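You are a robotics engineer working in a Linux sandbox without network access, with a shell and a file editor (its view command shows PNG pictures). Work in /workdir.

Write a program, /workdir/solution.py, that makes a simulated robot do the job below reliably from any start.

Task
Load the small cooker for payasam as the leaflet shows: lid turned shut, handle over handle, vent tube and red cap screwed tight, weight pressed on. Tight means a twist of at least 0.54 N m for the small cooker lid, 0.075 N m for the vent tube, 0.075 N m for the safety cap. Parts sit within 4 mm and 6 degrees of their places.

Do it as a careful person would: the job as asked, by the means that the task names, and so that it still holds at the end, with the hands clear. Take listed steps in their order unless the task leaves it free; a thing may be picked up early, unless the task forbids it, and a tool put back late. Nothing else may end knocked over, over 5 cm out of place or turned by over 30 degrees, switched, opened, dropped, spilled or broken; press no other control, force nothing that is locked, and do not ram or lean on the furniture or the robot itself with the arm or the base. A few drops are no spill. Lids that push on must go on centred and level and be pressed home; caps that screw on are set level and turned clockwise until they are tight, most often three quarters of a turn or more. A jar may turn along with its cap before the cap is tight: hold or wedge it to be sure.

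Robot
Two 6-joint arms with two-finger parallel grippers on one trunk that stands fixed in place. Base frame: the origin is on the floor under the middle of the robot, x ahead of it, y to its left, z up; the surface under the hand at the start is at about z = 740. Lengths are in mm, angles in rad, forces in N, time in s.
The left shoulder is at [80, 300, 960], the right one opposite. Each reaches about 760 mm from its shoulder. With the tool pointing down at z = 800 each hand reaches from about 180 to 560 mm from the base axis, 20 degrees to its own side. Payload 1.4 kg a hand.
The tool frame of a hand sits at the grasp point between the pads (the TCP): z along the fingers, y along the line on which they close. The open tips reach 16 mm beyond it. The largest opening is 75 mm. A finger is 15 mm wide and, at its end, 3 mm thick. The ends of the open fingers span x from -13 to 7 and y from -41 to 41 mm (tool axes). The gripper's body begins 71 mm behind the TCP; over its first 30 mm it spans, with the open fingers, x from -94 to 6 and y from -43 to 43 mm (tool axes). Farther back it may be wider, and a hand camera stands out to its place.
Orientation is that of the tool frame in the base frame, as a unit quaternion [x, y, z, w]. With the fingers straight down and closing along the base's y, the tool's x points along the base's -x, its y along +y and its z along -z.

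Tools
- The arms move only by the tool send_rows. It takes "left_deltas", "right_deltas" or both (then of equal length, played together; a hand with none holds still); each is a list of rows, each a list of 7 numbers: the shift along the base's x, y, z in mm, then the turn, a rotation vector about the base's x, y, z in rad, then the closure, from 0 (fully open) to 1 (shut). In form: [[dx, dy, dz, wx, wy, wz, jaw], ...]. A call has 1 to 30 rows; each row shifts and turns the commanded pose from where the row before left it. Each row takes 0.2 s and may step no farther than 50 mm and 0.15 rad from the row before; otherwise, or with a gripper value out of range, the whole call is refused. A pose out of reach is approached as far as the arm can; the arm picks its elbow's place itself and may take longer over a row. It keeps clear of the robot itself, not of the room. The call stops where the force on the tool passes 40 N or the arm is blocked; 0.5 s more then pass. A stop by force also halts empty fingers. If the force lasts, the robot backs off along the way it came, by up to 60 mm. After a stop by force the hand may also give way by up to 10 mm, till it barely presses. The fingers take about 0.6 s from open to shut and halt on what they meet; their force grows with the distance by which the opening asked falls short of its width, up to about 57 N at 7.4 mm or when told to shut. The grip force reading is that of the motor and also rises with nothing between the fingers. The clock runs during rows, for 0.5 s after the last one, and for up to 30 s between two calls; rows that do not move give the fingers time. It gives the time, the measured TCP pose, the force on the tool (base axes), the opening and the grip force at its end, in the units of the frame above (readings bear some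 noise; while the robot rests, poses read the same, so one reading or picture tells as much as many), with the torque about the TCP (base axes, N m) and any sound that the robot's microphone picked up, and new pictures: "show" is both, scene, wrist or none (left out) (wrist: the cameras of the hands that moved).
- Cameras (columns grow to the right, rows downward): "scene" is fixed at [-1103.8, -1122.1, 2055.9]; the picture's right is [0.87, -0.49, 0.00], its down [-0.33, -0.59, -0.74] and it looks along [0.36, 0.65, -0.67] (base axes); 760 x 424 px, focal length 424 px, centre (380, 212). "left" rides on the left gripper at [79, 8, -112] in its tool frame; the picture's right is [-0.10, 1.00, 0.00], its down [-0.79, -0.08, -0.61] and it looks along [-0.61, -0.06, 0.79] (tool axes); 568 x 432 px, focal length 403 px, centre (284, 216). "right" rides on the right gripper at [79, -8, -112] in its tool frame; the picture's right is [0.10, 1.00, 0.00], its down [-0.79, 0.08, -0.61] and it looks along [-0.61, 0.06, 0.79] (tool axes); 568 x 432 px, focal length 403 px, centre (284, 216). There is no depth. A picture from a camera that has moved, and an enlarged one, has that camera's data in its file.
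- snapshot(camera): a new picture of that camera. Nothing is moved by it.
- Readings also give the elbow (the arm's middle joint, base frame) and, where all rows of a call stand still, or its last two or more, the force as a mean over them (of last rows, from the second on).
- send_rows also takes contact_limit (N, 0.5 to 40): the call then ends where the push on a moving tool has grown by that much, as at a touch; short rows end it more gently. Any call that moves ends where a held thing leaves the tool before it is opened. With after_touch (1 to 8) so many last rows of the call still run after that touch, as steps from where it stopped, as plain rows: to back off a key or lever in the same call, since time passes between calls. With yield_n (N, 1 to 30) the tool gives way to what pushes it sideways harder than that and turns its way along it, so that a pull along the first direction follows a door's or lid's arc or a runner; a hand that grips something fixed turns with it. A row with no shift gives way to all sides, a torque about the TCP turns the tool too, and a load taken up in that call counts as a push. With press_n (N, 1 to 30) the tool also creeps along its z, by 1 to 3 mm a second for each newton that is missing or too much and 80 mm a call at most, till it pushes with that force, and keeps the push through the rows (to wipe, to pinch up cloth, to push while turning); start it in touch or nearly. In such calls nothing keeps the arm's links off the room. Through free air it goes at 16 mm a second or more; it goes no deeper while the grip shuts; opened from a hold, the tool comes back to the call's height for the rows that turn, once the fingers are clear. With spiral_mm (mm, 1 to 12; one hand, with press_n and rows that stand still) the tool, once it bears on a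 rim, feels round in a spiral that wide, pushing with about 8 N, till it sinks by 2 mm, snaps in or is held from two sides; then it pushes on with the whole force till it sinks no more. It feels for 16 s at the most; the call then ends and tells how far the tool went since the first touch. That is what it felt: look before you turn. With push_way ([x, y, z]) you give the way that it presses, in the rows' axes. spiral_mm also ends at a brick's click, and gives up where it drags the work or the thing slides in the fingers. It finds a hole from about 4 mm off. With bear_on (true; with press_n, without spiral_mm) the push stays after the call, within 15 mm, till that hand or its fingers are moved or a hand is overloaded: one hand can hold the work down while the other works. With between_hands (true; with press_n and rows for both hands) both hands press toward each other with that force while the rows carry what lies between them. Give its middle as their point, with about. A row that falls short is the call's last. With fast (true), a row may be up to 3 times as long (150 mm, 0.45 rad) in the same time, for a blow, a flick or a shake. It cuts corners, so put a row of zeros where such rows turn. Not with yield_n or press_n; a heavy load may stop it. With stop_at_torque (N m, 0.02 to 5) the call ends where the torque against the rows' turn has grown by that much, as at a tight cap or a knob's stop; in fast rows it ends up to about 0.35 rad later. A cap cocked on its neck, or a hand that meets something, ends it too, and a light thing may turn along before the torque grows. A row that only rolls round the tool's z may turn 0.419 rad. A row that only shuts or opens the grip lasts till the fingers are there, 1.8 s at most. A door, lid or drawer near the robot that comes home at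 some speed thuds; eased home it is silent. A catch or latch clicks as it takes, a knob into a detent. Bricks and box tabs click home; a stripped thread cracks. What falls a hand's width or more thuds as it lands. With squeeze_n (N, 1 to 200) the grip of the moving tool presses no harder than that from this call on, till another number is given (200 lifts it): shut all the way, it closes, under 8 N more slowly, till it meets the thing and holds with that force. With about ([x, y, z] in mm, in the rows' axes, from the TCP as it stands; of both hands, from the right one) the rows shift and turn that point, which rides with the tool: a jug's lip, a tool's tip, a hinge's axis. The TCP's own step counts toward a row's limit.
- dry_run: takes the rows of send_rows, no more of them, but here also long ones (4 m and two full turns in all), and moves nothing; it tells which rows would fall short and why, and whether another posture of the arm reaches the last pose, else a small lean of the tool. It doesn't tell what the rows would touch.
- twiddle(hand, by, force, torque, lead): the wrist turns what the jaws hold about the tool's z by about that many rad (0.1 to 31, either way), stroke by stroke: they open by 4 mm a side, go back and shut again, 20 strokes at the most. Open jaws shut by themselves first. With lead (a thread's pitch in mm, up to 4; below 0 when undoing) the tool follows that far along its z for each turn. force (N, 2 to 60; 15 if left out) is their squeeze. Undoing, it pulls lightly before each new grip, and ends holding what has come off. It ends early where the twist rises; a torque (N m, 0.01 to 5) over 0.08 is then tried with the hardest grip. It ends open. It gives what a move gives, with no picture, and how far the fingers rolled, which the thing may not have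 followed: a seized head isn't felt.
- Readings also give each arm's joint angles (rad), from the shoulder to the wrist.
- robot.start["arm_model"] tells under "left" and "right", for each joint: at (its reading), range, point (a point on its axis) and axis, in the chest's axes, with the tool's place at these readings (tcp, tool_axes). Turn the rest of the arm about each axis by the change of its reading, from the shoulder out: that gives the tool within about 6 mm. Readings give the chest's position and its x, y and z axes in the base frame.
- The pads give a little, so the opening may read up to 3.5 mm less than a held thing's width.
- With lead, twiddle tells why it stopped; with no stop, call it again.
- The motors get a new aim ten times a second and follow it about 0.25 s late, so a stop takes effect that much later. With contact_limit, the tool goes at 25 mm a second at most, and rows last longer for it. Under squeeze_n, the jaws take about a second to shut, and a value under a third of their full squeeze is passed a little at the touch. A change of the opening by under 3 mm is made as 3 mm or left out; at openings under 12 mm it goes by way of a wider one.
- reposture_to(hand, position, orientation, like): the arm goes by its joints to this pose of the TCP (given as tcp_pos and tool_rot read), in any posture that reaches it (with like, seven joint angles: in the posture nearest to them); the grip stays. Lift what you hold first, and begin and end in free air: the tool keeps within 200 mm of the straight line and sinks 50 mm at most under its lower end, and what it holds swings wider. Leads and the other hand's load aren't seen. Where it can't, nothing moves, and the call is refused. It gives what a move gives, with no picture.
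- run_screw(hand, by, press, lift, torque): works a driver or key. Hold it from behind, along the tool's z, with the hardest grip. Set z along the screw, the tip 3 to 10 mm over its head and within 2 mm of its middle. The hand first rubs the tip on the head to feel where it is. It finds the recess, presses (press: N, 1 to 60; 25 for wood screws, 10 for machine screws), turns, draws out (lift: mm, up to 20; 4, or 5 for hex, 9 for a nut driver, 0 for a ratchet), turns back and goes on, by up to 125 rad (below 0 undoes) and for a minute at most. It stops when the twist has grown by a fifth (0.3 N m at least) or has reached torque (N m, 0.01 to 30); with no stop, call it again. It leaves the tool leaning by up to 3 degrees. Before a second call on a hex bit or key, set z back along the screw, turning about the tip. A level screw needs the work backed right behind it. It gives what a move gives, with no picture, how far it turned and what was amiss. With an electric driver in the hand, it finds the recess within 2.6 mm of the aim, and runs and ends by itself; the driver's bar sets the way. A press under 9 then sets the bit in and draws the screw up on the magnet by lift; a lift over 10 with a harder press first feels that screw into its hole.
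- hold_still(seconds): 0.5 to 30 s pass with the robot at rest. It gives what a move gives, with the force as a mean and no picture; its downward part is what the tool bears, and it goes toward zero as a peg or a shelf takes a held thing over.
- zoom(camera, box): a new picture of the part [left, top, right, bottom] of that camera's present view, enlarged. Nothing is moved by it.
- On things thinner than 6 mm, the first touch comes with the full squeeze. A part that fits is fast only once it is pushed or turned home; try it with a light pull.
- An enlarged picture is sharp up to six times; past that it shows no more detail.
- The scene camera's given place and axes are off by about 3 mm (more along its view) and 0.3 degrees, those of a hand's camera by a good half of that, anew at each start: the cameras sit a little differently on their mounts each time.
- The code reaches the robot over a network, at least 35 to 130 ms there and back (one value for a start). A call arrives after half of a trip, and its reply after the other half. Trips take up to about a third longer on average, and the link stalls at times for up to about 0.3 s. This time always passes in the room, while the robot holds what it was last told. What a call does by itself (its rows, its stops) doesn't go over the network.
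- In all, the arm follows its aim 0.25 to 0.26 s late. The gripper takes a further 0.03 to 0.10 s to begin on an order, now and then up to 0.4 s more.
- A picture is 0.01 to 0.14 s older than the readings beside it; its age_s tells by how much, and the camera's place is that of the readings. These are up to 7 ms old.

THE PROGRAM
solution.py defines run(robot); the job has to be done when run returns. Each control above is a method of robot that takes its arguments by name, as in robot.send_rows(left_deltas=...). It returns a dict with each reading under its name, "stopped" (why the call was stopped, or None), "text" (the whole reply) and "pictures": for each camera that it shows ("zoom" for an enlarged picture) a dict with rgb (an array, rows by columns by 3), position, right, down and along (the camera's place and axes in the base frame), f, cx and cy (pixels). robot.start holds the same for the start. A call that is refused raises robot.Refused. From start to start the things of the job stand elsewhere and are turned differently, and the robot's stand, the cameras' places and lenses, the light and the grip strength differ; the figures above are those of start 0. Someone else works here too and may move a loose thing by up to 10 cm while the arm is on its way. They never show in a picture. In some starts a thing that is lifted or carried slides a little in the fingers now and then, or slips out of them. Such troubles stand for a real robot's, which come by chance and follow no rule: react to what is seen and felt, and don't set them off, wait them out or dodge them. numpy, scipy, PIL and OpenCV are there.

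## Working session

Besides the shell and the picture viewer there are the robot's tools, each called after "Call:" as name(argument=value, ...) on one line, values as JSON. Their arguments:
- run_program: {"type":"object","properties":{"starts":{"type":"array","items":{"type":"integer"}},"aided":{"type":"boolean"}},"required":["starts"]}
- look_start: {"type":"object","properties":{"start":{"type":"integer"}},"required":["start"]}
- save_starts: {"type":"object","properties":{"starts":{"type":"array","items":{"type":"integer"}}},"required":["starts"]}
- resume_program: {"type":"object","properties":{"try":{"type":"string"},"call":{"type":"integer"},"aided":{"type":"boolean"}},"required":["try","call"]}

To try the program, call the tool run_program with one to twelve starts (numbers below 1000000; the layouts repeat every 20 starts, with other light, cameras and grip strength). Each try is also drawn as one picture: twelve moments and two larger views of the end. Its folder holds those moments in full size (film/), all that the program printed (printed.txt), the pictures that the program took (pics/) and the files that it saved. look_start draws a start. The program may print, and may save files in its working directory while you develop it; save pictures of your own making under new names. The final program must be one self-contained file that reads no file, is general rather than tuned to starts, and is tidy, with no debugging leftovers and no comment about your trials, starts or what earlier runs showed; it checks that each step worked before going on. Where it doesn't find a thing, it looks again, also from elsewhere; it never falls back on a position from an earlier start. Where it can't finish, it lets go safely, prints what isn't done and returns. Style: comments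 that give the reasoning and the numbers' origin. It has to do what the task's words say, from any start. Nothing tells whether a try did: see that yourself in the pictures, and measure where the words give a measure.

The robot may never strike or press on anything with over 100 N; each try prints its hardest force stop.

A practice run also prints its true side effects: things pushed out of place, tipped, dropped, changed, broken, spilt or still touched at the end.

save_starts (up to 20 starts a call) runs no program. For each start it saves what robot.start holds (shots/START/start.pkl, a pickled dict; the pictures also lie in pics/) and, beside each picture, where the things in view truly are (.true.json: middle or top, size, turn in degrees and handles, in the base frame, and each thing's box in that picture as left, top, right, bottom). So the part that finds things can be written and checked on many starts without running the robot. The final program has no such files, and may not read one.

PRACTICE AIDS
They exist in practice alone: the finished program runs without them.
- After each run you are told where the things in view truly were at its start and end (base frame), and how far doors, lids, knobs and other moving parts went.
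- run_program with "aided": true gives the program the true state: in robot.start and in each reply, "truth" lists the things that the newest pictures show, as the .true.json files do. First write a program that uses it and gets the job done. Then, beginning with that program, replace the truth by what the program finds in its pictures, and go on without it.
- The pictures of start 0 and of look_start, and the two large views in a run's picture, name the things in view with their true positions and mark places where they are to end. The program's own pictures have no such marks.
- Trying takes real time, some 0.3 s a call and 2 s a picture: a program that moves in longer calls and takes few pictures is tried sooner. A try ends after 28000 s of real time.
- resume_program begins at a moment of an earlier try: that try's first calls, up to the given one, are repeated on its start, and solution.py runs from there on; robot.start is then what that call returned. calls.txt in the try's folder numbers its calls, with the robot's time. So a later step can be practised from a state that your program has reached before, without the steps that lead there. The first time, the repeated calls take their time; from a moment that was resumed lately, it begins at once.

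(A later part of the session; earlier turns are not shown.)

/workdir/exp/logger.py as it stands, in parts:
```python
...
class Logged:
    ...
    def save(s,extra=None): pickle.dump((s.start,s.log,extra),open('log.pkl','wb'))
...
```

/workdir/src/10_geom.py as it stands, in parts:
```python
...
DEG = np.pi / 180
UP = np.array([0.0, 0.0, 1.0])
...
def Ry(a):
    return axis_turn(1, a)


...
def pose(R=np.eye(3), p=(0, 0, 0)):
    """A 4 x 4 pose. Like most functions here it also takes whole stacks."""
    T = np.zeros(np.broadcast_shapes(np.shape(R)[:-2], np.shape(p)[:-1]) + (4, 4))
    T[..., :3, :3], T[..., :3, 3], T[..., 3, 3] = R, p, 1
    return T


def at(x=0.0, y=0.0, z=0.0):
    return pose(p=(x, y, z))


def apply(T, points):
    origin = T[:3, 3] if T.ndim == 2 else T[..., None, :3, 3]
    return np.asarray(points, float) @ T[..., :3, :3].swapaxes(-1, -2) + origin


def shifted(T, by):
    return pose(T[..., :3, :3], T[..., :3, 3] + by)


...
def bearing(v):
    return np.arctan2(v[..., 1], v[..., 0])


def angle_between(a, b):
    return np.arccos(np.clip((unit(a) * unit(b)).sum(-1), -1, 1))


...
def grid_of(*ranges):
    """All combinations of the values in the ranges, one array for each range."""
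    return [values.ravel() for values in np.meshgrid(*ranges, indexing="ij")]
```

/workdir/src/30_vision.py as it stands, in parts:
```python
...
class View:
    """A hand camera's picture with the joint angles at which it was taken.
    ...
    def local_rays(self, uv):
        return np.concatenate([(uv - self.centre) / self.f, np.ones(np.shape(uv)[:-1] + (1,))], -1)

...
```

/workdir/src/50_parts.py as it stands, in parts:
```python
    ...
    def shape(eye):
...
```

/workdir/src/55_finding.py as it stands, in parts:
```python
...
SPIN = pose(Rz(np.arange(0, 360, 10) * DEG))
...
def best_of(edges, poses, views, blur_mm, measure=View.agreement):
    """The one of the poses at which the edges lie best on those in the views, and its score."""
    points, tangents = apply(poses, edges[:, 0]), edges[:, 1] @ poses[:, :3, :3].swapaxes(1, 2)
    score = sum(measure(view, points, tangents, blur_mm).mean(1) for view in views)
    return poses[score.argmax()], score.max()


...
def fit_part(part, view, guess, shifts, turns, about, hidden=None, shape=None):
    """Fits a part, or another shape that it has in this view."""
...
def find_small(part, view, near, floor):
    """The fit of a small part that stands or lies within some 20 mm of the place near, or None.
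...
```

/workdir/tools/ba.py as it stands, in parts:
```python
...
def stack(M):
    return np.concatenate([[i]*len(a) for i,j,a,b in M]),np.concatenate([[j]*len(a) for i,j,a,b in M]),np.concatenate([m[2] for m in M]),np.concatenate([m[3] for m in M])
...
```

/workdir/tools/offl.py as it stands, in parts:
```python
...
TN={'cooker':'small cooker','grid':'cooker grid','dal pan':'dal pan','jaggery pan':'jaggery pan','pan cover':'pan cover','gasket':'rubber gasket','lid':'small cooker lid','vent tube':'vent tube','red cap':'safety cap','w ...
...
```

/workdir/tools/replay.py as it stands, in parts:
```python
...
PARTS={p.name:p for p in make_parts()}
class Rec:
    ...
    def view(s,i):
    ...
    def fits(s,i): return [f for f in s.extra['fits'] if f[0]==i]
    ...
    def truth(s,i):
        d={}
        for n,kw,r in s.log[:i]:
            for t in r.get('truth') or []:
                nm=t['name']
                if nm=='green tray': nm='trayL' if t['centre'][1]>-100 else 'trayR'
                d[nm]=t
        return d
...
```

```bash
cd /workdir && cat > /tmp/sm.py <<'E'
import sys,glob,re,os; sys.path.insert(0,'/workdir/tools')
from replay import *
import time
for run,i in [('051_start114',48),('051_start114',340),('051_start114',363),('052_start123',418),('052_start123',432),('058_start148',547),('058_start148',515),('067_start210',47)]:
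    r=Rec(run); v=r.view(i); t=r.truth(i); ray=v.camera[:3,:3]@v.local_rays(np.array(v.pixels.shape[1::-1])/2); near=v.eye+ray*(752-v.eye[2])/ray[2]
    part=PARTS['vent tube']; x=t.get(TN['vent tube']); floor=x['foot_top_z'][0]
    shifts = np.stack(grid_of(np.arange(-21, 22, 1.5), np.arange(-21, 22, 1.5), 0), 1)
    centre = pose(p=near * [1, 1, 0] + UP * (floor + part.radius))
    lying = [T @ pose(Ry(tilt * DEG)) @ at(z=-0.35 * part.height) for T in centre @ SPIN for tilt in part.lies]
    g=[best_of(part.shape(apply(inv(T), v.eye))[::2], shifted(T, shifts), [v], 1.0, View.closeness) for T in lying]
    g=sorted(g,key=lambda a:-a[1])[:12]
    print(run,i,'true',x['centre'],x['tilt'],'near',near.round(0),'floor',floor)
    for T,s in g:
        t0=time.time()
        f=fit_part(part,v,T,(1.5,1.5,3),(3,3,5),apply(T,UP*part.height/2))
        print(f'   tilt {angle_between(T[:3,2],UP)/DEG:.0f} az {bearing(T[:3,2])/DEG:.0f} s {s:.3f} -> sup {f.support:.2f} tilt {angle_between(f.T[:3,2],UP)/DEG:.0f} az {bearing(f.T[:3,2])/DEG:.0f} t{time.time()-t0:.1f}')
E
python3 /tmp/sm.py
```

```text
051_start114 48 true [732.0, -245.0, 750.0] 90 near [ 742. -249.  752.] floor 740.0
   tilt 90 az 90 s 0.647 -> sup 0.43 tilt 89 az 91 t0.2
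   tilt 90 az 0 s 0.569 -> sup 0.33 tilt 92 az 3 t0.2
   tilt 90 az 100 s 0.569 -> sup 0.48 tilt 88 az 93 t0.2
   tilt 90 az 10 s 0.544 -> sup 0.23 tilt 94 az 3 t0.2
   tilt 109 az 10 s 0.514 -> sup 0.42 tilt 110 az 11 t0.2
   tilt 90 az -10 s 0.512 -> sup 0.30 tilt 90 az 2 t0.2
   tilt 109 az 0 s 0.496 -> sup 0.44 tilt 110 az 4 t0.2
   tilt 109 az -100 s 0.495 -> sup 0.17 tilt 106 az -98 t0.2
   tilt 109 az 30 s 0.492 -> sup 0.29 tilt 107 az 26 t0.3
   tilt 74 az -160 s 0.486 -> sup 0.25 tilt 71 az -159 t0.2
   tilt 90 az 80 s 0.485 -> sup 0.46 tilt 89 az 91 t0.2
   tilt 109 az 20 s 0.482 -> sup 0.28 tilt 109 az 16 t0.2
051_start114 340 true [732.0, -245.0, 750.0] 90 near [ 736. -244.  752.] floor 740.0
   tilt 90 az 90 s 0.693 -> sup 0.59 tilt 90 az 89 t0.2
   tilt 90 az 0 s 0.593 -> sup 0.34 tilt 90 az 3 t0.2
   tilt 90 az 80 s 0.574 -> sup 0.41 tilt 90 az 91 t0.2
   tilt 109 az 10 s 0.569 -> sup 0.39 tilt 109 az 10 t0.2
   tilt 90 az 100 s 0.556 -> sup 0.49 tilt 89 az 92 t0.2
   tilt 90 az 10 s 0.529 -> sup 0.26 tilt 94 az 4 t0.2
   tilt 109 az 0 s 0.500 -> sup 0.43 tilt 109 az 3 t0.2
   tilt 90 az -10 s 0.500 -> sup 0.31 tilt 95 az 2 t0.2
   tilt 109 az -100 s 0.496 -> sup 0.19 tilt 109 az -101 t0.2
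   tilt 74 az -160 s 0.495 -> sup 0.27 tilt 72 az -159 t0.2
   tilt 109 az 30 s 0.495 -> sup 0.26 tilt 107 az 24 t0.2
   tilt 90 az -110 s 0.490 -> sup 0.29 tilt 87 az -105 t0.2
051_start114 363 true [409.0, -171.0, 752.0] 109 near [ 421. -170.  752.] floor 736.0
   tilt 109 az 100 s 0.655 -> sup 0.53 tilt 108 az 105 t0.2
   tilt 109 az 110 s 0.592 -> sup 0.52 tilt 110 az 105 t0.2
   tilt 74 az 110 s 0.538 -> sup 0.30 tilt 74 az 107 t0.2
   tilt 74 az 100 s 0.522 -> sup 0.29 tilt 77 az 107 t0.2
   tilt 90 az 20 s 0.510 -> sup 0.32 tilt 89 az 15 t0.2
   tilt 90 az -170 s 0.507 -> sup 0.25 tilt 91 az -166 t0.2
   tilt 90 az 110 s 0.504 -> sup 0.50 tilt 106 az 105 t0.2
   tilt 109 az 120 s 0.503 -> sup 0.26 tilt 107 az 109 t0.2
   tilt 90 az 100 s 0.501 -> sup 0.36 tilt 95 az 106 t0.2
   tilt 74 az -60 s 0.490 -> sup 0.21 tilt 76 az -68 t0.2
   tilt 90 az 30 s 0.474 -> sup 0.15 tilt 90 az 30 t0.2
   tilt 90 az 10 s 0.467 -> sup 0.31 tilt 89 az 14 t0.2
052_start123 418 true [553.0, -348.0, 752.0] 109 near [ 568. -348.  752.] floor 735.0
   tilt 90 az -150 s 0.538 -> sup 0.38 tilt 89 az -151 t0.2
   tilt 74 az -150 s 0.518 -> sup 0.28 tilt 87 az -145 t0.2
   tilt 109 az -160 s 0.516 -> sup 0.42 tilt 111 az -160 t0.2
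   tilt 74 az -140 s 0.516 -> sup 0.28 tilt 72 az -144 t0.2
   tilt 109 az -170 s 0.487 -> sup 0.31 tilt 106 az -158 t0.2
   tilt 90 az -160 s 0.486 -> sup 0.38 tilt 89 az -151 t0.2
   tilt 109 az -150 s 0.486 -> sup 0.75 tilt 110 az -159 t0.2
   tilt 74 az -130 s 0.477 -> sup 0.25 tilt 72 az -144 t0.2
   tilt 90 az -170 s 0.468 -> sup 0.23 tilt 91 az -179 t0.2
   tilt 74 az -160 s 0.464 -> sup 0.29 tilt 83 az -152 t0.2
   tilt 74 az 40 s 0.457 -> sup 0.17 tilt 74 az 38 t0.2
   tilt 90 az -140 s 0.445 -> sup 0.36 tilt 89 az -151 t0.2
052_start123 432 true [553.0, -348.0, 752.0] 109 near [ 557. -347.  752.] floor 735.0
   tilt 74 az -150 s 0.532 -> sup 0.21 tilt 75 az -144 t0.2
   tilt 90 az -140 s 0.514 -> sup 0.32 tilt 94 az -148 t0.2
   tilt 74 az -140 s 0.508 -> sup 0.26 tilt 76 az -147 t0.2
   tilt 74 az -160 s 0.487 -> sup 0.25 tilt 76 az -150 t0.2
   tilt 109 az -160 s 0.485 -> sup 0.42 tilt 110 az -158 t0.2
   tilt 74 az -130 s 0.476 -> sup 0.24 tilt 76 az -144 t0.2
   tilt 74 az 10 s 0.474 -> sup 0.19 tilt 80 az 10 t0.2
   tilt 90 az -150 s 0.468 -> sup 0.33 tilt 94 az -148 t0.2
   tilt 90 az -160 s 0.463 -> sup 0.37 tilt 94 az -148 t0.2
   tilt 90 az -130 s 0.452 -> sup 0.33 tilt 93 az -147 t0.2
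   tilt 109 az -170 s 0.452 -> sup 0.26 tilt 108 az -159 t0.2
   tilt 109 az -150 s 0.451 -> sup 0.69 tilt 109 az -159 t0.2
058_start148 547 true [423.0, -301.0, 754.0] 90 near [ 430. -300.  752.] floor 741.0
   tilt 90 az -40 s 0.716 -> sup 0.42 tilt 94 az -42 t0.2
   tilt 74 az -40 s 0.651 -> sup 0.39 tilt 82 az -42 t0.2
   tilt 90 az -50 s 0.555 -> sup 0.41 tilt 92 az -43 t0.2
   tilt 109 az -40 s 0.549 -> sup 0.24 tilt 99 az -42 t0.2
   tilt 74 az -50 s 0.512 -> sup 0.41 tilt 82 az -42 t0.2
   tilt 74 az 140 s 0.483 -> sup 0.29 tilt 76 az 140 t0.2
   tilt 90 az -30 s 0.482 -> sup 0.41 tilt 91 az -41 t0.2
   tilt 109 az -50 s 0.482 -> sup 0.25 tilt 99 az -42 t0.2
   tilt 74 az 120 s 0.479 -> sup 0.18 tilt 74 az 120 t0.2
   tilt 109 az 40 s 0.466 -> sup 0.22 tilt 111 az 43 t0.2
   tilt 90 az -140 s 0.465 -> sup 0.30 tilt 91 az -132 t0.2
   tilt 90 az -130 s 0.463 -> sup 0.22 tilt 89 az -132 t0.2
058_start148 515 true [654.0, -491.0, 750.0] 90 near [ 655. -489.  752.] floor 740.0
   tilt 90 az -20 s 0.566 -> sup 0.48 tilt 89 az -23 t0.2
   tilt 90 az -30 s 0.477 -> sup 0.48 tilt 89 az -23 t0.2
   tilt 90 az -10 s 0.428 -> sup 0.48 tilt 89 az -23 t0.2
   tilt 109 az -20 s 0.428 -> sup 0.23 tilt 107 az -20 t0.2
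   tilt 109 az -30 s 0.378 -> sup 0.33 tilt 109 az -18 t0.2
   tilt 109 az -10 s 0.369 -> sup 0.29 tilt 106 az -20 t0.2
   tilt 74 az 160 s 0.364 -> sup 0.18 tilt 71 az 163 t0.2
   tilt 74 az -20 s 0.356 -> sup 0.49 tilt 89 az -23 t0.2
   tilt 109 az 0 s 0.348 -> sup 0.23 tilt 110 az -17 t0.2
   tilt 74 az 140 s 0.343 -> sup 0.15 tilt 64 az 149 t0.2
   tilt 74 az -30 s 0.342 -> sup 0.22 tilt 80 az -25 t0.2
   tilt 109 az 10 s 0.326 -> sup 0.19 tilt 110 az 4 t0.2
067_start210 47 true [607.0, -310.0, 750.0] 90 near [ 606. -308.  752.] floor 740.0
   tilt 90 az -50 s 0.717 -> sup 0.43 tilt 87 az -49 t0.2
   tilt 74 az -50 s 0.686 -> sup 0.40 tilt 81 az -48 t0.2
   tilt 90 az -40 s 0.556 -> sup 0.49 tilt 90 az -49 t0.2
   tilt 109 az -50 s 0.542 -> sup 0.26 tilt 101 az -52 t0.2
   tilt 90 az -60 s 0.533 -> sup 0.44 tilt 87 az -49 t0.2
   tilt 74 az -40 s 0.521 -> sup 0.34 tilt 78 az -47 t0.2
   tilt 90 az -150 s 0.516 -> sup 0.28 tilt 84 az -139 t0.2
   tilt 90 az 130 s 0.493 -> sup 0.37 tilt 94 az 129 t0.2
   tilt 90 az -140 s 0.480 -> sup 0.25 tilt 86 az -137 t0.2
   tilt 109 az -60 s 0.471 -> sup 0.33 tilt 108 az -51 t0.2
   tilt 90 az -130 s 0.457 -> sup 0.26 tilt 85 az -136 t0.2
   tilt 74 az -60 s 0.454 -> sup 0.34 tilt 84 az -49 t0.2
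```

```bash
cd /workdir && sed -n '/^class Fit/,$p' src/30_vision.py; sed -n '/^def fit(/,/^def /p' src/30_vision.py | head -5; cat tools/offl.py | head -50
```

```text
class Fit:
    """A fitted pose, with the points of the shape that are in view and which of them lie on edges."""

    def __init__(self, T, points, hits):
        self.T, self.place, self.points, self.hits = T, T[:3, 3], points, hits
        self.count = int(hits.sum())
        self.support = self.count / (len(hits) + 3)


class Search:
    """Seeks the pose near a guess at which a shape's edges lie on those in the views.

    shifts (mm) and turns (degrees, about the point about) tell how far off the guess may be along
    the base's axes. grain is the size of the finest detail in mm. A pose is given as six numbers x.
    """

    def __init__(self, shape, views, guess, shifts, turns=(0, 0, 0), about=None, hidden=None, grain=0.5):
        self.shape, self.views, self.guess, self.hidden, self.grain = shape, views, guess, hidden, grain
        self.about = guess[:3, 3] if about is None else about
        self.spread = np.maximum(np.concatenate([shifts, np.array(turns) * DEG]), 1e-6)
        self.random = np.random.default_rng(0)

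    def placed(self, x):
        return shifted(turned(self.guess, x[3:], self.about), x[:3])

    def edges(self, x):
        seen = [(view, *seen_edges(self.shape, view, self.placed(x), self.hidden)) for view in self.views]
        return [entry for entry in seen if len(entry[1])]

    def ranked(self, x, scatter, count, smear):
        """Random poses round x, best first, and the blur at which they were told apart."""
        trials = x + self.random.standard_normal((count, 6)) @ scatter.T
        turn = (Rotation.from_rotvec(trials[:, 3:]).as_matrix() @ rot(x[3:]).T).transpose(0, 2, 1)
        score, blur, edges = -0.002 * ((trials / self.spread) ** 2).sum(1), self.grain, self.edges(x)
        total = sum(len(points) for _, points, _ in edges)
        stride = total // 180 + 1
        for view, points, tangents in edges:
            moved = (points[::stride] - self.about - x[:3]) @ turn + self.about + trials[:, None, :3]
            blur = max(self.grain, smear * np.sqrt(((moved - points[::stride]) ** 2).sum(2).mean()))
            score += view.agreement(moved, tangents[::stride] @ turn, blur).sum(1) * stride / total * (blur / self.grain) ** 0.5
        return trials[np.argsort(-score)], blur

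    def narrow(self, x, scatter, rounds):
        """A random search that draws closer round its best finds round by round."""
        for _ in range(rounds):
            best, blur = self.ranked(x, scatter, 400, 0.25)
            x = best[:8].mean(0)
            scatter = np.linalg.cholesky(np.cov(best[:25].T) * 1.2 + np.diag((0.02 * self.spread) ** 2))
            if blur <= self.grain:
                break
        return x

    def polish(self, x):
        """Least squares on the nearest edges."""
        for window in (2.0, 1.5, 1.2, 1.2):
            normal_matrix, gradient = np.diag(self.spread ** -2.0), -x / self.spread ** 2
            tried, misses = np.zeros((0, 3)), np.zeros(0)
            for view, points, tangents in self.edges(x):
                pixel = max(1.0, 0.4 * self.grain * view.pixels_per_mm(points.mean(0)))
                edge, normal, found = view.nearest_edges(points, tangents, window * pixel)
                uv = view.project(points)
                miss = np.where(found, ((edge - uv) * normal).sum(1) / pixel, 9.0)
                moves = [*np.eye(3), *(np.cross(axis, points - self.about - x[:3]) for axis in np.eye(3))]
                J = np.stack([((view.project(points + 1e-3 * m) - uv) * normal).sum(1) for m in moves], 1) * 1e3 / pixel
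                # Neighbouring points err together, so each counts as if it were good to a whole pixel.
                weight = found / (1 + (miss / 0.5) ** 2) ** 2
                normal_matrix += J.T @ (J * weight[:, None])
                gradient += J.T @ (miss * weight)
                tried, misses = np.vstack([tried, points]), np.append(misses, miss)
            x = x + np.linalg.solve(normal_matrix, gradient)
        return Fit(self.placed(x), tried, np.abs(misses) < 0.6)

    def best(self):
        """A rim has edges side by side, and the first find may lie on the wrong one: so try round it, too."""
        first = self.narrow(np.zeros(6), np.diag(self.spread), 9)
        reach = np.minimum(self.spread, np.repeat([5 * self.grain, 2 * DEG], 3))
        trials, starts = self.ranked(first, np.diag(reach), 1500, 0.0)[0][:40], [first]
        for trial in trials:
            if len(starts) < 4 and min(norm((trial - start)[:2]) for start in starts) > 2 * self.grain:
                starts.append(self.narrow(trial, np.diag(0.3 * reach), 2))
        return max(map(self.polish, starts), key=lambda found: found.support)


def fit(*arguments, **options):
    return Search(*arguments, **options).best()
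def fit(*arguments, **options):
    return Search(*arguments, **options).best()
import sys; sys.path.insert(0,'/workdir/tools')
from dev import *
exec(open('/workdir/exp/truths.py').read(),globals())
TN={'cooker':'small cooker','grid':'cooker grid','dal pan':'dal pan','jaggery pan':'jaggery pan','pan cover':'pan cover','gasket':'rubber gasket','lid':'small cooker lid','vent tube':'vent tube','red cap':'safety cap','weight':'whistle weight'}
def tpose(t):
    c=np.array(t['centre'],float); y=t['yaw']*DEG
    if t['tilt']>45: return pose(Rz(y)@Ry(np.pi/2),c)@at(0,0,-t['size'][2]/2)
    return pose(Rz(y),c-{'small cooker':42.7,'small cooker lid':48}.get(t['name'],0)*heading(y)-UP*t['size'][2]/2)
def offjob(n):
    st=pickle.load(open(f'/workdir/shots/{n}/start.pkl','rb')); J=Job(FakeRobot(st)); t=J.table
    d={x['name']:x for x in LAYOUTS[n]}
    for p in t.parts:
        if TN[p.name] in d: p.T=tpose(d[TN[p.name]])
    tr=sorted([x for x in LAYOUTS[n] if x['name']=='green tray'],key=lambda x:-x['centre'][1])
    t.trays=np.array([[*x['centre'][:2],x['yaw']*DEG+np.pi/2] for x in tr])
    t.furniture=[Thing("tray", TRAY_SOLIDS, pose(Rz(yaw), (x, y, TABLE))) for x, y, yaw in t.trays]
    x0=t.trays[1][0]-185; t.top=np.array([[x0,t.trays[1][1]-250],[x0+700,t.trays[1][1]-250],[x0+700,t.trays[0][1]+250],[x0,t.trays[0][1]+250]])
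    if 'cooker leaflet' in d:
        l=d['cooker leaflet']; t.leaflet=Thing('leaflet',[Box((0,60),(-210,210),(0,328))],pose(Rz(l['yaw']*DEG+np.pi/2),[*l['centre'][:2],740])@at(-96)@pose(Ry(36*DEG)))
    return J
```

```bash
cd /workdir && cat > /tmp/sm2.py <<'E'
import sys,glob,re,os; sys.path.insert(0,'/workdir/tools')
from replay import *
import time
ims=[]
for run,i in [('051_start114',48),('058_start148',547),('067_start210',47),('052_start123',432)]:
    r=Rec(run); v=r.view(i); t=r.truth(i); ray=v.camera[:3,:3]@v.local_rays(np.array(v.pixels.shape[1::-1])/2); near=v.eye+ray*(752-v.eye[2])/ray[2]
    part=PARTS['vent tube']; x=t.get(TN['vent tube'])
    print(run,i,'eye',v.eye.round(1))
    for f in r.fits(i): print('   logged',[np.round(a[:3,3],1) if isinstance(a,np.ndarray) and a.shape==(4,4) else a if not isinstance(a,np.ndarray) else a.shape for a in f])
    for floor in (736,740,744,748,752):
        f=find_small(part,v,near,floor)
        print('   floor',floor, f and (round(f.support,2),apply(f.T,UP*16).round(1)))
    ims.append(cv2.resize(v.pixels.astype(np.uint8),(400,400)))
from PIL import Image
Image.fromarray(np.hstack(ims)).save('pics/a.png')
E
python3 /tmp/sm2.py 2>&1 | cut -c1-260
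```

```text
051_start114 48 eye [ 560.3 -271.7  821.4]
   floor 736 None
   floor 740 None
   floor 744 (0.63, array([ 735.6, -244.4,  752.3]))
   floor 748 None
   floor 752 (0.6, array([ 735.1, -244.4,  752.5]))
058_start148 547 eye [ 418.5 -298.9  944.4]
   floor 736 (0.71, array([ 425.8, -298.7,  755.4]))
   floor 740 (0.52, array([ 425.7, -298.6,  755.4]))
   floor 744 (0.72, array([ 425.8, -298.7,  755.7]))
   floor 748 (0.69, array([ 425.8, -298.7,  755.8]))
   floor 752 (0.65, array([ 425.9, -298.6,  755.7]))
067_start210 47 eye [ 606.7 -276.   939.1]
   floor 736 None
   floor 740 None
   floor 744 None
   floor 748 (0.52, array([ 612.8, -308. ,  750.9]))
   floor 752 None
052_start123 432 eye [ 573.1 -401.7  936.9]
   floor 736 (0.58, array([ 557. , -347.6,  754. ]))
   floor 740 (0.7, array([ 557. , -347.9,  754.9]))
   floor 744 (0.72, array([ 557. , -348. ,  755.1]))
   floor 748 (0.71, array([ 557. , -348. ,  755.3]))
   floor 752 (0.71, array([ 557. , -348. ,  755.2]))
```

```bash
cd /workdir && cat exp/curve.py exp/miss.py mk.sh exp/m3.py; cat /tmp/u.py; ls runs | tail -8
```

```text
_g=Hand.grip
def _series(h,force=200):
    if force!=10: return _g(h,force)
    out=[]
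    for f in (2,3,4,6,8,10,14,20):
        w=_g(h,f); h.send(h.rest(3)); h.look(); T=DEV['R'].truth
        out.append(f"{f}N:{h.width:.1f}/g{h.read('gripper_force'):.1f}/{T['small cooker lid']['yaw']-T['small cooker']['yaw']:.0f}")
    print('CURVE',*out); h.open_to(75); h.sink(-60); raise SystemExit
Hand.grip=_series
_plo=Job.put_lid_on
def _forced(s):
    seat=s.lid_seat; keep=ARROW
    s.lid_seat=lambda turn: seat(turn+OFF*DEG) if abs(turn-keep)<1e-6 else seat(turn)
    try: _plo(s)
    finally: s.__dict__.pop('lid_seat',None)
Job.put_lid_on=_forced
_cl=Job.close_lid
def _c(s):
    try: _cl(s)
    except SystemExit: pass
Job.close_lid=_c

_plo=Job.put_lid_on; _cnt=[0]
def _forced(s):
    global ARROW
    _cnt[0]+=1; keep=ARROW; seat=s.lid_seat
    if _cnt[0]==1: s.lid_seat=lambda turn: seat(turn-14*DEG) if abs(turn-keep)<1e-6 else seat(turn)
    try: _plo(s)
    finally: s.__dict__.pop('lid_seat',None)
Job.put_lid_on=_forced
#!/bin/bash
cd /workdir; cat src/*.py exp/logger.py exp/trace.py "$@" > solution.py; python3 -m py_compile solution.py

wrapf(Hand,'sink',lambda r,h,d:say(' sink',d,round(r,1),h.force))
wrapf(Job,'see_lid',lambda r,s:say('see_lid',r,f'apart{wrap(s.lid.yaw-s.cooker.yaw)/DEG:.1f}',tell('lid'),tell('cooker')))
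wrapf(Job,'tighten_lid',lambda r,s:say('tighten',r))
wrapf(Job,'twist',lambda r,s,h,p,a:say('twist',p.name,round(a/DEG),'M',r,tell(p.name)))
wrapf(Job,'on_post',lambda r,s,p,v:say('on_post',p.name,r,tell(p.name),tell('cooker')))
@traced
def run(R):
    J=begin(R)
    steps=[(p.name,J.load,p) for p in J.layers]+[('lid',J.close_lid),('vent tube',J.screw_on,J.vent),('red cap',J.screw_on,J.cap),('weight',J.press_on,J.weight)]
    for name,*step in steps:
        if name in [p.name for p in J.table.loaded] or name in globals().get('SKIP',()): continue
        if not attempt(J,*step): print('GAVE UP',name); return
        checkpoint(name)
        if name==globals().get('UNTIL'): break
    J.table.park(*J.rig.hands)
wrapf(Job,'see_handles',lambda r,s,h:say('see_handles',f'lid{s.lid.yaw/DEG:.1f} apart{s.apart/DEG:.1f}',tell('lid'),tell('cooker')))
UNTIL='lid'; OFF=0
066_start215
066_start216
066_start217
067_start210
067_start215
067_start216
068_start216
069_start216
```

```bash
cd /workdir && cat src/70_handling.py
```

```text
# ---------------------------------------------------------------- grasps

HOVER = 45.0       # from this far above a grasp the camera sees the part and the fingers touch nothing
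FINGERTIP = 16.4
EMPTY = 0.4        # empty fingers shut to 0.0; the thinnest wall reads 0.8 or more


class Grasp:
    """A way to hold a part: the tool's pose G in the part's frame, and the width that the fingers close on.

    The hand may come askew by a turn about the place it grips; closing, it brings the part round.
    Where there is little to hold, it first aims deeper by press, so that the fingertips surely touch down.
    """

    def __init__(self, G, width, spare=21.0, squeeze=200, cost=0.0, skew=(0, 0, 0), press=0):
        self.G, self.width, self.opening, self.squeeze, self.cost = G, width, width + spare, squeeze, cost
        self.approach, self.press = turned(G, skew, apply(G, UP * 12)), press

    @property
    def swept(self):
        """Points that the fingertips pass as they close. They must catch nothing else, such as a tray's rim."""
        points = np.vstack([hand_balls(opening)[:, :3] for opening in (self.width + 3, (self.width + self.opening) / 2)])
        return points[points[:, 2] > 8]


def tilted(tilt, point, beyond):
    """The tool, tilted about its closing axis (degrees), with its fingertips that far beyond a point."""
    return pose(Ry(-tilt * DEG) @ DOWN, point) @ at(0.5, 0, beyond - FINGERTIP)


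def pinches(radius, top, depth, width, tilts):
    """Grasps on a round wall from either side, with the fingers' lowest corner depth below its top."""
    grasps = []
    for tilt, side in zip(*grid_of(tilts, (1, -1))):
        R = Ry(-tilt * DEG) @ DOWN
        finger = hand_balls(width)[:, :3] @ R.T
        x, _, z = finger[finger[:, 2].argmin()]
        grasps.append(Grasp(pose(R, (3 - x, side * radius, top - depth - z)), width, cost=tilt / 200))
    return grasps


def handle_grasps(places, height):
    """Grasps across a handle. Those with the camera facing the pot come first."""
    return [Grasp(pose(Rz(turn), (x, 0, height)) @ tilted(tilt, (0, 0, 0), 5.5), 30.0, cost=abs(tilt) / 100 + 0.2 * (turn == 0))
            for x, turn, tilt in zip(*grid_of(places, (0, np.pi), (-30, -15, 0, 10, 20, 30, 42)))]


def stud_grasps():
    """Grasps on the lid's middle stud, which is 22 mm from its centre of mass. From its handle the lid would swing down."""
    return [Grasp(pose(Rz(turn), UP * (BOSS_TOP + 7)) @ tilted(tilt, (0.05 * tilt, 0, 0), 6 - 0.08 * tilt), 7.8, 10,
                  cost=tilt / 60 + 0.2 * abs(np.cos(turn)), press=3)
            for turn, tilt in zip(*grid_of(np.arange(0, 360, 15) * DEG, (0, 12, 24, 35)))]


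def top_grasps(part, tilts=(0, 10, 20, 30), spare=16, offsets=(0,)):
    """Grasps on a small part from above, with the fingertips 2.5 mm over its underside.

    An offset draws the fingers' broad side back, for a part that stands close to something.
    """
    return [Grasp(tilted(tilt, (-offset, 0, 8.5), 6 - 0.05 * abs(tilt)), 2 * part.radius, spare, 20, abs(tilt) / 60 + offset / 10)
            for tilt, offset in zip(*grid_of(tilts, offsets))]


def side_grasps(part, height):
    """Grasps on a lying small part: across it at a height along its axis, or on its two ends."""
    grasps = []
    for beyond, skew in zip(*grid_of((7.4, 4.0, 1.5), (0, 15, -15, 28, -28))):
        options = dict(spare=14 + 0.5 * abs(skew), squeeze=25, cost=abs(skew) / 40 + ((7.4 - beyond) / 8) ** 2)
        grasps += [Grasp(tilted(angle * side, (0, 0, height), beyond), 2 * part.radius, skew=(skew * DEG, 0, 0), **options)
                   for angle, side in zip(*grid_of(np.arange(45, 136, 7.5), (1, -1)))]
        for side in (1, -1):
            G = pose(Rx(side * np.pi / 2), UP * part.height / 2) @ tilted(0, (0, 0, 0), beyond)
            grasps.append(Grasp(G, part.height, skew=(0, skew * DEG, 0), **options))
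    return grasps


def fingertips(way):
    """Tool poses, and their costs, at which the shut fingers stand on the origin and just reach it along way."""
    yaw, tilt, lean = grid_of(np.arange(0, 360, 15), (0, 10, 18, 26), (-16, -8, 0, 8, 16))
    R = Rz(yaw * DEG) @ Ry(-tilt * DEG) @ DOWN @ Rx(lean * DEG)
    points = hand_balls(0)[:, :3] @ R.swapaxes(1, 2)
    lowest = points[..., 2].min(1, keepdims=True)
    points = np.where(points[..., 2:] < lowest[..., None] + 7, points, np.nan)
    aside = np.cross(UP, way)
    foot = np.nanmax(points @ way, 1, keepdims=True) * way + np.nanmean(points @ aside, 1, keepdims=True) * aside + lowest * UP
    return pose(R, -foot), (tilt + np.abs(lean)) / 200


class Plan:
    """Which hand takes a part with which grasp, and the tool's poses at the pick and at the place."""

    def __init__(self, part, hand, grasp, pick, place, good):
        self.part, self.hand, self.grasp, self.pick, self.place, self.good = part, hand, grasp, pick, place, good
        self.G = grasp.G  # how the part really hangs in the fingers, once that has been seen

    @property
    def load(self):
        return apply(inv(self.G), self.part.corners)


def best_descent(hand, poses, rise, things, need, ample, costs, **grip):
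    """The best of the tool poses to come straight down to from rise above, and how good it is."""
    good = np.full(len(poses), -np.inf)
    sensible = (poses[:, 2, 2] < -0.6) & (np.abs(poses[:, 2, 1]) < 0.45)
    if sensible.any():
        ways = np.stack([raised(poses[sensible], height) for height in np.linspace(0, rise, 2 + int(rise / 60))], 1)
        good[sensible] = merit(hand, ways, things, need, ample, **grip)
    good = good - costs
    return poses[good.argmax()], good.max()


def lower(hand, goal):
    """Comes down gently on goal unless something is in the way, and gives how far from it the tool ends.

    It goes in stages, each of which corrects the one before while the joints keep their sense of turning.
    Their friction can hold the tool up, or pass for a touch of 10 N, so a stage that fails gets a firmer try.
    """
    for height, step in (22, 8), (10, 4), (4, 3), (0, 2):
        stage = raised(goal, height)
        if hand.tool[2, 3] > stage[2, 3] + 3 or height == 0:
            if all(hand.move(stage, step, contact_limit=limit) or hand.tool[2, 3] > stage[2, 3] + 4 for limit in (10, 18)):
                break
    return norm(gap(hand.tool, goal)[0])


# ---------------------------------------------------------------- picking and placing

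class Handler:
    """Takes parts up and sets them down."""

    def __init__(self, table):
        self.table, self.rig = table, table.rig
        self.held = None       # the plan whose part is in the hand
        self.failed = []       # tool poses at which a grasp has failed

    def plan(self, part, grasps, targets, rise=HOVER, need=0.5, riders=()):
        """The best plan to take a part to one of its target poses, or None.

        targets(hand, grasp) gives a stack of poses for the part and their costs. The hand comes down
        there from rise above and keeps need mm off all other things.
        """
        things, picks, best = self.table.things(part, *riders), [], None
        own = [thing.body for thing in (part, *riders)] if part.handled else []
        for hand in self.rig.hands:
            for grasp in grasps:
                poses = part.T @ (at()[None] if part.handled else SPIN) @ grasp.approach
                costs = grasp.cost + sum(2.5 * (np.abs((poses - T)[:, :3] * [20, 20, 20, 1]).max((1, 2)) < 8) for T in self.failed)
                if part.small:  # the fingers have to close level with the table
                    costs = costs + 4 * np.abs(poses[:, 2, 1])
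                grip = dict(opening=grasp.opening, load=None if part.handled else grasp.swept)
                picks.append((*best_descent(hand, poses, HOVER, things + own, 0.5, 4 if part.small else 8, costs, **grip), hand, grasp))
        for pick, good, hand, grasp in sorted(picks, key=lambda option: -option[1]):
            if good == -np.inf or (best and good + 2 <= best.good):
                break
            poses, costs = targets(hand, grasp)
            place, also = best_descent(hand, poses @ grasp.G, rise, things, need, need + 10, costs, opening=grasp.width + 8)
            if good + 2 * also > (best.good if best else -np.inf):
                best = Plan(part, hand, grasp, pick, place, good + 2 * also)
        return best

    def reach_for(self, plan):
        """Goes to the grasp and closes the fingers. It comes down only when two looks in a row agree."""
        hand, part = plan.hand, plan.part
        self.table.park(self.rig.other(hand))
        hand.open_to(plan.grasp.opening)
        self.failed.append(plan.pick)
        self.table.go(hand, raised(plan.pick, HOVER))
        relative, last = inv(part.T) @ plan.pick, None
        for _ in range(4):
            if not self.table.measure(part, hand.look(), 6.0 if last is None else 3.0):
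                break
            plan.pick = part.T @ relative
            if last is not None and norm(plan.pick[:3, 3] - last) < 2.0:
                self.close_on(plan)
                self.failed.pop()
                return
            last = plan.pick[:3, 3]
            hand.move(raised(plan.pick, 24), 10)
            hand.settle(raised(plan.pick, 24), 1.0, 2)
        raise Trouble(f"the {part.name} is not where it was")

    def close_on(self, plan):
        hand, part, grasp = plan.hand, plan.part, plan.grasp
        if lower(hand, plan.pick) > 4:
            raise Trouble(f"the fingers met something beside the {part.name}")
        if grasp.press:
            hand.sink(grasp.press)
        if not max(EMPTY, grasp.width - 5) < hand.grip(grasp.squeeze) < grasp.width + 4:
            raise Trouble(f"the fingers did not close on the {part.name} as they should")

    def lift(self, plan, height):
        """Lifts the part that the fingers have closed on."""
        self.held, self.table.carried = plan, plan.part
        self.table.unload(plan.part)
        plan.hand.move(raised(plan.pick, height), 8)
        self.check_grip()
        if not plan.part.small:
            self.regard(plan.hand.look())

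    def fetch(self, plan):
        self.reach_for(plan)
        self.lift(plan, HOVER)

    def check_grip(self):
        if self.held.hand.width < max(EMPTY, self.held.grasp.width - 6):
            raise Trouble(f"the {self.held.part.name} slipped out of the fingers")

    def regard(self, view):
        """Notes how the held part hangs: it droops from a pinch, and may have slid."""
        plan, part, tips, fits = self.held, self.held.part, apply(view.tool, UP * 12), []
        for shift, turn in ((1.5, 3), (4, 7)) if part.small else ((3, 5), (1.5, 6), (7, 12)):
            turns = (turn, turn, 0.6 * turn * (not part.small))
            fits.append(fit_part(part, view, view.tool @ inv(plan.G), [shift] * 3, turns, tips, hidden_by([self.table.cooker])))
            if borne_out(fits[-1], 0.65):
                break
        found = max(fits, key=lambda found: found.support)
        if not borne_out(found):
            raise Trouble(f"the {part.name} does not hang in the fingers as it should")
        part.T, plan.G = found.T, inv(found.T) @ view.tool

    def carry(self, hand, goal):
        """Takes a hand, with the part that it may hold, to a tool pose. A pan has to stay level on the way."""
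        if self.held is None:
            return self.table.go(hand, goal)
        part = self.held.part
        self.table.go(hand, goal, [part], self.held.load, self.held.G[2, :3] if part.face in ("yellow", "brown") else None)
        self.check_grip()

    def peek(self, hand, near):
        """Measures the cooker from a posture like the tool pose near, so that the arm errs alike in both.

        Right over the cooker the camera would look past it. So the hand stands back and aside
        until the cooker shows beside the fingers and their load. Under 0.4 of its rim is too little to go by.
        """
        table, cooker, load = self.table, self.table.cooker, self.held.load if self.held else None
        view = View(hand, hand.whole)  # only its geometry is used
        free = view.free.copy()
        if self.held:
            ahead = load[apply(inv(hand.mount), load)[:, 2] > 20]
            cv2.fillPoly(free, [cv2.convexHull(np.round(view.project(apply(view.tool, ahead))).astype(np.int32))], 0)
        back, side, up, yaw = grid_of(np.arange(0, 201, 40.0), np.arange(-150, 151, 50.0), (0, 45, 90), np.arange(-60, 61, 20) * DEG)
        facing = bearing(near[:3, :3] @ hand.mount[:3, 2])
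        poses = pose(Rz(yaw) @ near[:3, :3], near[:3, 3] + np.stack([-back, side, up], 1) @ Rz(facing).T)
        rim = apply(cooker.T, ring(87, COOKER_RIM, 12)[:, 0])
        share = sample(free, view.project(apply(view.tool @ inv(poses), rim))).mean(1)
        change = np.abs(hand.joints_for(poses) - hand.joints_for(near))[:, :5].sum(1)
        good = np.interp(share, (0, 0.4, 0.8), (-3.2, 1.2, 2.4)) - 0.4 * change - norm(poses[:, :3, 3] - near[:3, 3]) / 500
        if self.held:  # should the part slip, it is to fall well within the table's edge
            good -= np.clip(2 - inside(table.top, (poses @ inv(self.held.G))[:, :3, 3]) / 45, 0, 3)
        best = np.argsort(-good)[:200]
        good = good[best] + 0.5 * merit(hand, poses[best, None], table.things(table.carried), 12, 25, load=load)
        if good.max() == -np.inf:
            raise Trouble("the hand finds no place to look at the cooker from")
        self.carry(hand, poses[best[good.argmax()]])
        view = hand.look()
        if self.held:
            self.regard(view)
        if not table.measure(cooker, view, aslant=True):
            raise Trouble("the cooker is not where it was")

    def set_down(self, goal, slack=8.5):
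        """Lowers the held part to a tool pose and lets go."""
        hand, part, grasp = self.held.hand, self.held.part, self.held.grasp
        short = lower(hand, raised(goal, -1.0))
        self.check_grip()
        if short > slack:
            raise Trouble(f"the {part.name} met something on its way down")
        self.release(goal @ inv(grasp.G))

    def release(self, T):
        """Lets go of the held part, which then stands at the pose T."""
        hand, part = self.held.hand, self.held.part
        hand.open_to(hand.width + (16 if part.small or part.handled else 6))
        part.T, self.held, self.table.carried = T, None, None

    def rise(self, hand, height=HOVER):
        """Draws the fingers straight up, slowly at first."""
        heights = np.array([4, 8, 12, 16, *np.linspace(27, height, int(height / 15)), height])
        hand.follow(hand.within_reach(raised(hand.tool, heights[:, None])))

    def free_spot(self, hand, part):
        """A level place with room round it that the hand can reach, and how good it is, in mm.

        It lies as nearly as may be 370 mm from the shoulder that is nearest to the cooker: there that arm is most agile.
        """
        table, places = self.table, MAP[::5, ::5].reshape(-1, 3)
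        places = places[(np.abs(table.off_trays(places)) > part.radius + 20) & (inside(table.top, places) > part.radius + 30)]
        places = places + UP * table.floor(places)[:, None]
        others = table.things(part, *table.furniture) + FIXTURES[1:]
        room = np.min([distance(thing.solids, thing.T, places + UP * z) for thing in others for z in (10, 95)], 0) - part.radius
        own = SHOULDER[hand.side]
        away = places - (own if part.handled else min(SHOULDER.values(), key=lambda point: norm(point - table.cooker.place)))
        good = (np.minimum(room, 110) - 1000 * (room < 15) - np.abs(norm(away[:, :2]) - 370) - 0.1 * np.abs(away[:, 1])
                - 3 * np.maximum(norm((places - own)[:, :2]) - 500, 0))
        return places[good.argmax()], good.max()

    def shift(self, plan):
        """Carries out a plan that ends on the table."""
        if plan is None:
            raise Trouble("no hand can take the part where it lies")
        part = plan.part
        self.fetch(plan)
        self.carry(plan.hand, raised(plan.place, HOVER))
        self.set_down(plan.place)
        if part.small and part.T[2, 2] > 0.9:
            part.T = pose(p=[*part.place[:2], self.table.floor(part.place)])
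        self.rise(plan.hand)

    def bring_closer(self, part, grasps, yaw=None):
        """Sets a part that lies awkwardly down again at a better place, turned toward yaw if that is given."""
        targets, others = {}, self.table.things(part, *self.table.furniture) + FIXTURES[1:]
        for hand in self.rig.hands:
            spot, good = self.free_spot(hand, part)
            poses = pose(p=spot) @ SPIN
            room = np.min([distance(thing.solids, thing.T, apply(poses, part.corners)).min(1) for thing in others], 0)
            turn = 0 if yaw is None else np.abs(wrap(bearing(poses[:, :3, 0]) - yaw))
            targets[hand] = poses, np.where(room > 10, 0.5 * turn + (110 - good) / 200, np.inf)
        self.shift(self.plan(part, grasps, lambda hand, grasp: targets[hand]))

    def stand_up(self, part, height):
        """Turns a lying part upright, or failing that lays it down so that it can be stood up next.

        The hand can tilt by some 45 degrees, once at the pick and once at the place. The part may be
        let go leaning by up to 20 degrees: it would topple only beyond 40.
        """
        spots = {hand: self.free_spot(hand, part)[0] for hand in self.rig.hands}
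        leans = np.array([0, 7, 14, 20])

        def upright(hand, grasp):
            side = np.sign(grasp.G[0, 2])
            leaning = [turned(at(), [0, side * lean * DEG, 0], np.array([side * part.radius, 0, 0])) for lean in leans]
            return np.concatenate([pose(p=spots[hand]) @ SPIN @ T for T in leaning]), np.repeat(leans / 60, len(SPIN))

        grasps = side_grasps(part, height)
        square = [grasp for grasp in grasps if grasp.width < part.height and grasp.cost < 0.6 and grasp.G[2, 2] < -0.3]
        plan = self.plan(part, square, upright, 30)
        if plan is None:
            now, spot = part.T, spots[min(self.rig.hands, key=lambda hand: norm(part.place - SHOULDER[hand.side]))]
            poses, costs = [], []
            for yaw in np.arange(0, 360, 40) * DEG:
                part.T = pose(Rz(yaw) @ Ry(np.pi / 2), spot + UP * part.radius) @ at(z=-part.height / 2)
                then = self.plan(part, square, upright, 30)
                poses.extend(part.T @ SPIN)
                costs.extend([-0.3 * then.good if then else 3.0] * len(SPIN))
            part.T, poses, costs = now, np.array(poses), 1 + np.array(costs)
            plan = self.plan(part, grasps, lambda hand, grasp: (poses, costs + 4 * np.abs((poses @ grasp.G)[:, 2, 1])), 30)
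        self.shift(plan)

    def let_go(self):
        """After trouble: puts back what is still held, and takes the hands up and away."""
        plan = self.held
        if plan and plan.hand.width > EMPTY:
            self.clear_off(plan.hand)
            self.carry(plan.hand, raised(plan.pick, HOVER))
            self.set_down(plan.pick, slack=HOVER)
            plan.part.T = plan.pick @ inv(plan.grasp.G)
        elif plan:  # it has fallen, and is first sought beneath the hand
            was, now = plan.pick @ inv(plan.grasp.G), plan.hand.tool @ inv(plan.G)
            plan.part.T = pose(Rz(bearing(now[:3, 1]) - bearing(was[:3, 1])) @ was[:3, :3], [*now[:2, 3], was[2, 3]])
        self.held = self.table.carried = None
        for hand in self.rig.hands:
            if hand.jaw == 1:
                hand.open_to(hand.width + 8)
            self.clear_off(hand)

    def clear_off(self, hand):
        """Lifts a hand straight up until it is free of everything."""
        way = np.array([hand.tool, *hand.within_reach(raised(hand.tool, np.arange(8, 180, 8.0)[:, None]))])
        free = clearance(hand, way, self.table.things(self.table.carried), load=self.held.load if self.held else None) > 20
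        hand.follow(way[1:free.argmax() + 1 if free.any() else None])
```

```bash
cd /workdir && echo "UNTIL='lid'; OFF=-7" > /tmp/u.py && ./mk.sh exp/state.py exp/curve.py /tmp/u.py exp/m3.py
```

```text
(no output)
```

Call:
resume_program(try="067_start216", call=251, aided=true)

```text
start 216: the program ran to its end; ended at 714 s after 84 calls; force stops 0; side effects: none; picture: runs/070_start216/film.png
truly, at the start (base frame, mm): small cooker middle [395.0, -132.0, 801.0], turned -178.0 degrees; cooker grid middle [514.0, 56.0, 753.0], turned 85.0 degrees; dal pan middle [320.0, -323.0, 762.0], turned 91.0 degrees; jaggery pan middle [470.0, -319.0, 762.0], turned 91.0 degrees; pan cover middle [305.0, 55.0, 757.0], turned 90.0 degrees; rubber gasket middle [438.0, -525.0, 749.0], turned 9.0 degrees; small cooker lid middle [390.0, 275.0, 769.0], turned 0.0 degrees; vent tube middle [471.0, -399.0, 754.0], turned 103.0 degrees; safety cap middle [221.0, -267.0, 747.0], turned -180.0 degrees; whistle weight middle [281.0, -557.0, 756.0], turned -52.0 degrees; green tray middle [385.0, 195.0, 746.0], turned -90.0 degrees; green tray middle [398.0, -461.0, 746.0], turned -89.0 degrees
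truly, at the end (base frame, mm): small cooker middle [305.0, -90.0, 801.0], turned 146.0 degrees; small cooker lid middle [303.0, -84.0, 877.0], turned 142.0 degrees; vent tube middle [470.0, -399.0, 754.0], turned -166.0 degrees; safety cap middle [221.0, -267.0, 747.0], turned -180.0 degrees; whistle weight middle [279.0, -559.0, 757.0], turned -142.0 degrees; green tray middle [398.0, -461.0, 746.0], turned -89.0 degrees; green tray middle [385.0, 195.0, 746.0], turned -90.0 degrees
CURVE 2N:41.4/g3.4/-1 3N:41.4/g3.5/-1 4N:41.4/g2.9/-1 6N:38.5/g5.3/-3 8N:38.5/g4.4/-3 10N:34.0/g11.2/-4 14N:34.0/g11.6/-4 20N:33.7/g15.5/-4
```

```bash
cd /workdir && cat src/45_space.py | sed -n 1,110p; cat tools/ed.py
```

```text
# ---------------------------------------------------------------- the room that things and hands take

class Ring:
    """A solid of revolution about z between two radii and two heights."""

    def __init__(self, inner, outer, bottom, top, x=0.0):
        self.inner, self.outer, self.bottom, self.top = inner or -outer, outer, bottom, top
        self.foot = np.array([x, 0.0, 0.0])

    def beyond(self, p):
        radius = norm((p - self.foot)[..., :2])
        return np.stack([np.maximum(self.inner - radius, radius - self.outer),
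                         np.maximum(self.bottom - p[..., 2], p[..., 2] - self.top)], -1)

    def corners(self):
        return np.concatenate([ring(self.outer, z, 20)[:, 0] + self.foot for z in (self.bottom, self.top)])


class Box:
    def __init__(self, xs, ys, zs):
        self.low, self.high = np.array([xs, ys, zs], float).T

    def beyond(self, p):
        return np.maximum(self.low - p, p - self.high)

    def corners(self):
        return np.stack(grid_of(*(np.linspace(a, b, int((b - a) / 25) + 2) for a, b in zip(self.low, self.high))), 1)


def distance(solids, T, points):
    """Signed distance of points from solids that stand at the pose T."""
    local = apply(inv(T), points)
    return np.min([norm(np.maximum(d, 0)) + np.minimum(d.max(-1), 0) for d in (s.beyond(local) for s in solids)], 0)


def hand_balls(opening):
    """The hand as balls (x, y, z, radius) in the tool frame.

    A finger is a wedge from its tip to the gripper's body; its faces are sampled without a radius.
    The rest follows the task's figures and the other hand's pictures.
    """
    balls = []
    for z, back, front in [(16.4, -3, 5), (13, -8, 6.5)] + [(z, z - 22, 6.5) for z in range(9, -72, -8)]:
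        for x in np.linspace(back, front, int((front - back) / 14) + 2):
            for y in opening / 2 + np.array([0, max(3, 4.7 - 0.3 * z)]):
                balls += [(x, y, z, 0), (x, -y, z, 0)]
    for x, y, z in zip(*grid_of(np.linspace(-91, 3, 7), np.linspace(-40, 40, 6), (-74, -86, -98))):
        if x in (-91, 3) or abs(y) == 40 or z == -74:
            balls.append((x, y, z, 3))
    return np.array(balls + [(-44, 0, -130, 45), (82, 0, -120, 28), (45, 0, -130, 18), (10, 0, -130, 18)])


class Thing:
    """A part with the room it takes. Its frame has the origin in the middle of its underside."""

    def __init__(self, name, solids, T=None):
        self.name, self.solids, self.T = name, solids, T
        self.corners = np.concatenate([solid.corners() for solid in solids])

    @property
    def place(self):
        return self.T[:3, 3]

    @property
    def yaw(self):
        return bearing(self.T[:3, 0])


ROOMY = 30.0  # more clearance than this is not worth telling apart
# The table, and the robot's own platform, trunk and shoulders as dry_run outlines them.
FIXTURES = [Thing("table", [Box((0, 1200), (-1200, 1200), (640, TABLE))], at()),
            Thing("robot", [Box((-100, 165), (-478, 478), (700, 873)), Box((-100, 80), (-100, 100), (700, 1600))], at()),
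            *(Thing("shoulder", [Ring(0, 52, -110, 50)], pose(p=point)) for point in SHOULDER.values())]
# Where a hand waits. Pointing straight down at this height, its wrist would be at its stop.
PARKED = {side: pose(Ry(-15 * DEG) @ DOWN, (300, y, 1010)) for side, y in (("left", 400), ("right", -430))}


def arm_balls(hand, q):
    elbow, pitch, wrist = links(hand.side, q)
    return np.stack([wrist] + [pitch + (elbow - pitch) * share for share in (0, 0.25, 0.5, 0.75, 1)], -2)


def clearance(hand, poses, things, opening=None, load=None):
    """For each tool pose the least distance of arm, hand and load from the things.

    load holds the points of a carried thing in the tool frame.
    """
    balls = hand_balls(hand.width if opening is None else opening)
    if load is not None:
        balls = np.vstack([balls, np.pad(load, ((0, 0), (0, 1)))])
    flat = poses.reshape(-1, 4, 4)
    points = np.concatenate([apply(flat, balls[:, :3]), arm_balls(hand, hand.joints_for(flat))], 1)
    radii = np.concatenate([balls[:, 3], np.full(6, 45.0)])
    least = np.full(len(flat), ROOMY)
    low, high = (points - radii[:, None]).min(1) - ROOMY, (points + radii[:, None]).max(1) + ROOMY
    for thing in things + FIXTURES:
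        corners = apply(thing.T, thing.corners)
        near = ((low < corners.max(0)) & (high > corners.min(0))).all(1)
        if near.any():
            least[near] = np.minimum(least[near], (distance(thing.solids, thing.T, points[near]) - radii).min(1))
    return least.reshape(poses.shape[:-2])


def arm_things(hand):
    """An arm where it is now, as obstacles for the other."""
    places = np.vstack([arm_balls(hand, hand.joints), apply(hand.tool, [[-5, 0, -25], [-44, 0, -90], [70, 0, -120]])])
    return [Thing("arm", [Ring(0, 55, -55, 55)], pose(hand.tool[:3, :3], place)) for place in places]

def sub(f,a,b):
    f='/workdir/'+f; s=open(f).read(); assert s.count(a)==1,(f,a,s.count(a)); open(f,'w').write(s.replace(a,b))
def between(f,a,b,new):
    f='/workdir/'+f; s=open(f).read(); i=s.index(a); j=s.index(b,i) if b else len(s); open(f,'w').write(s[:i]+new+s[j:])
```

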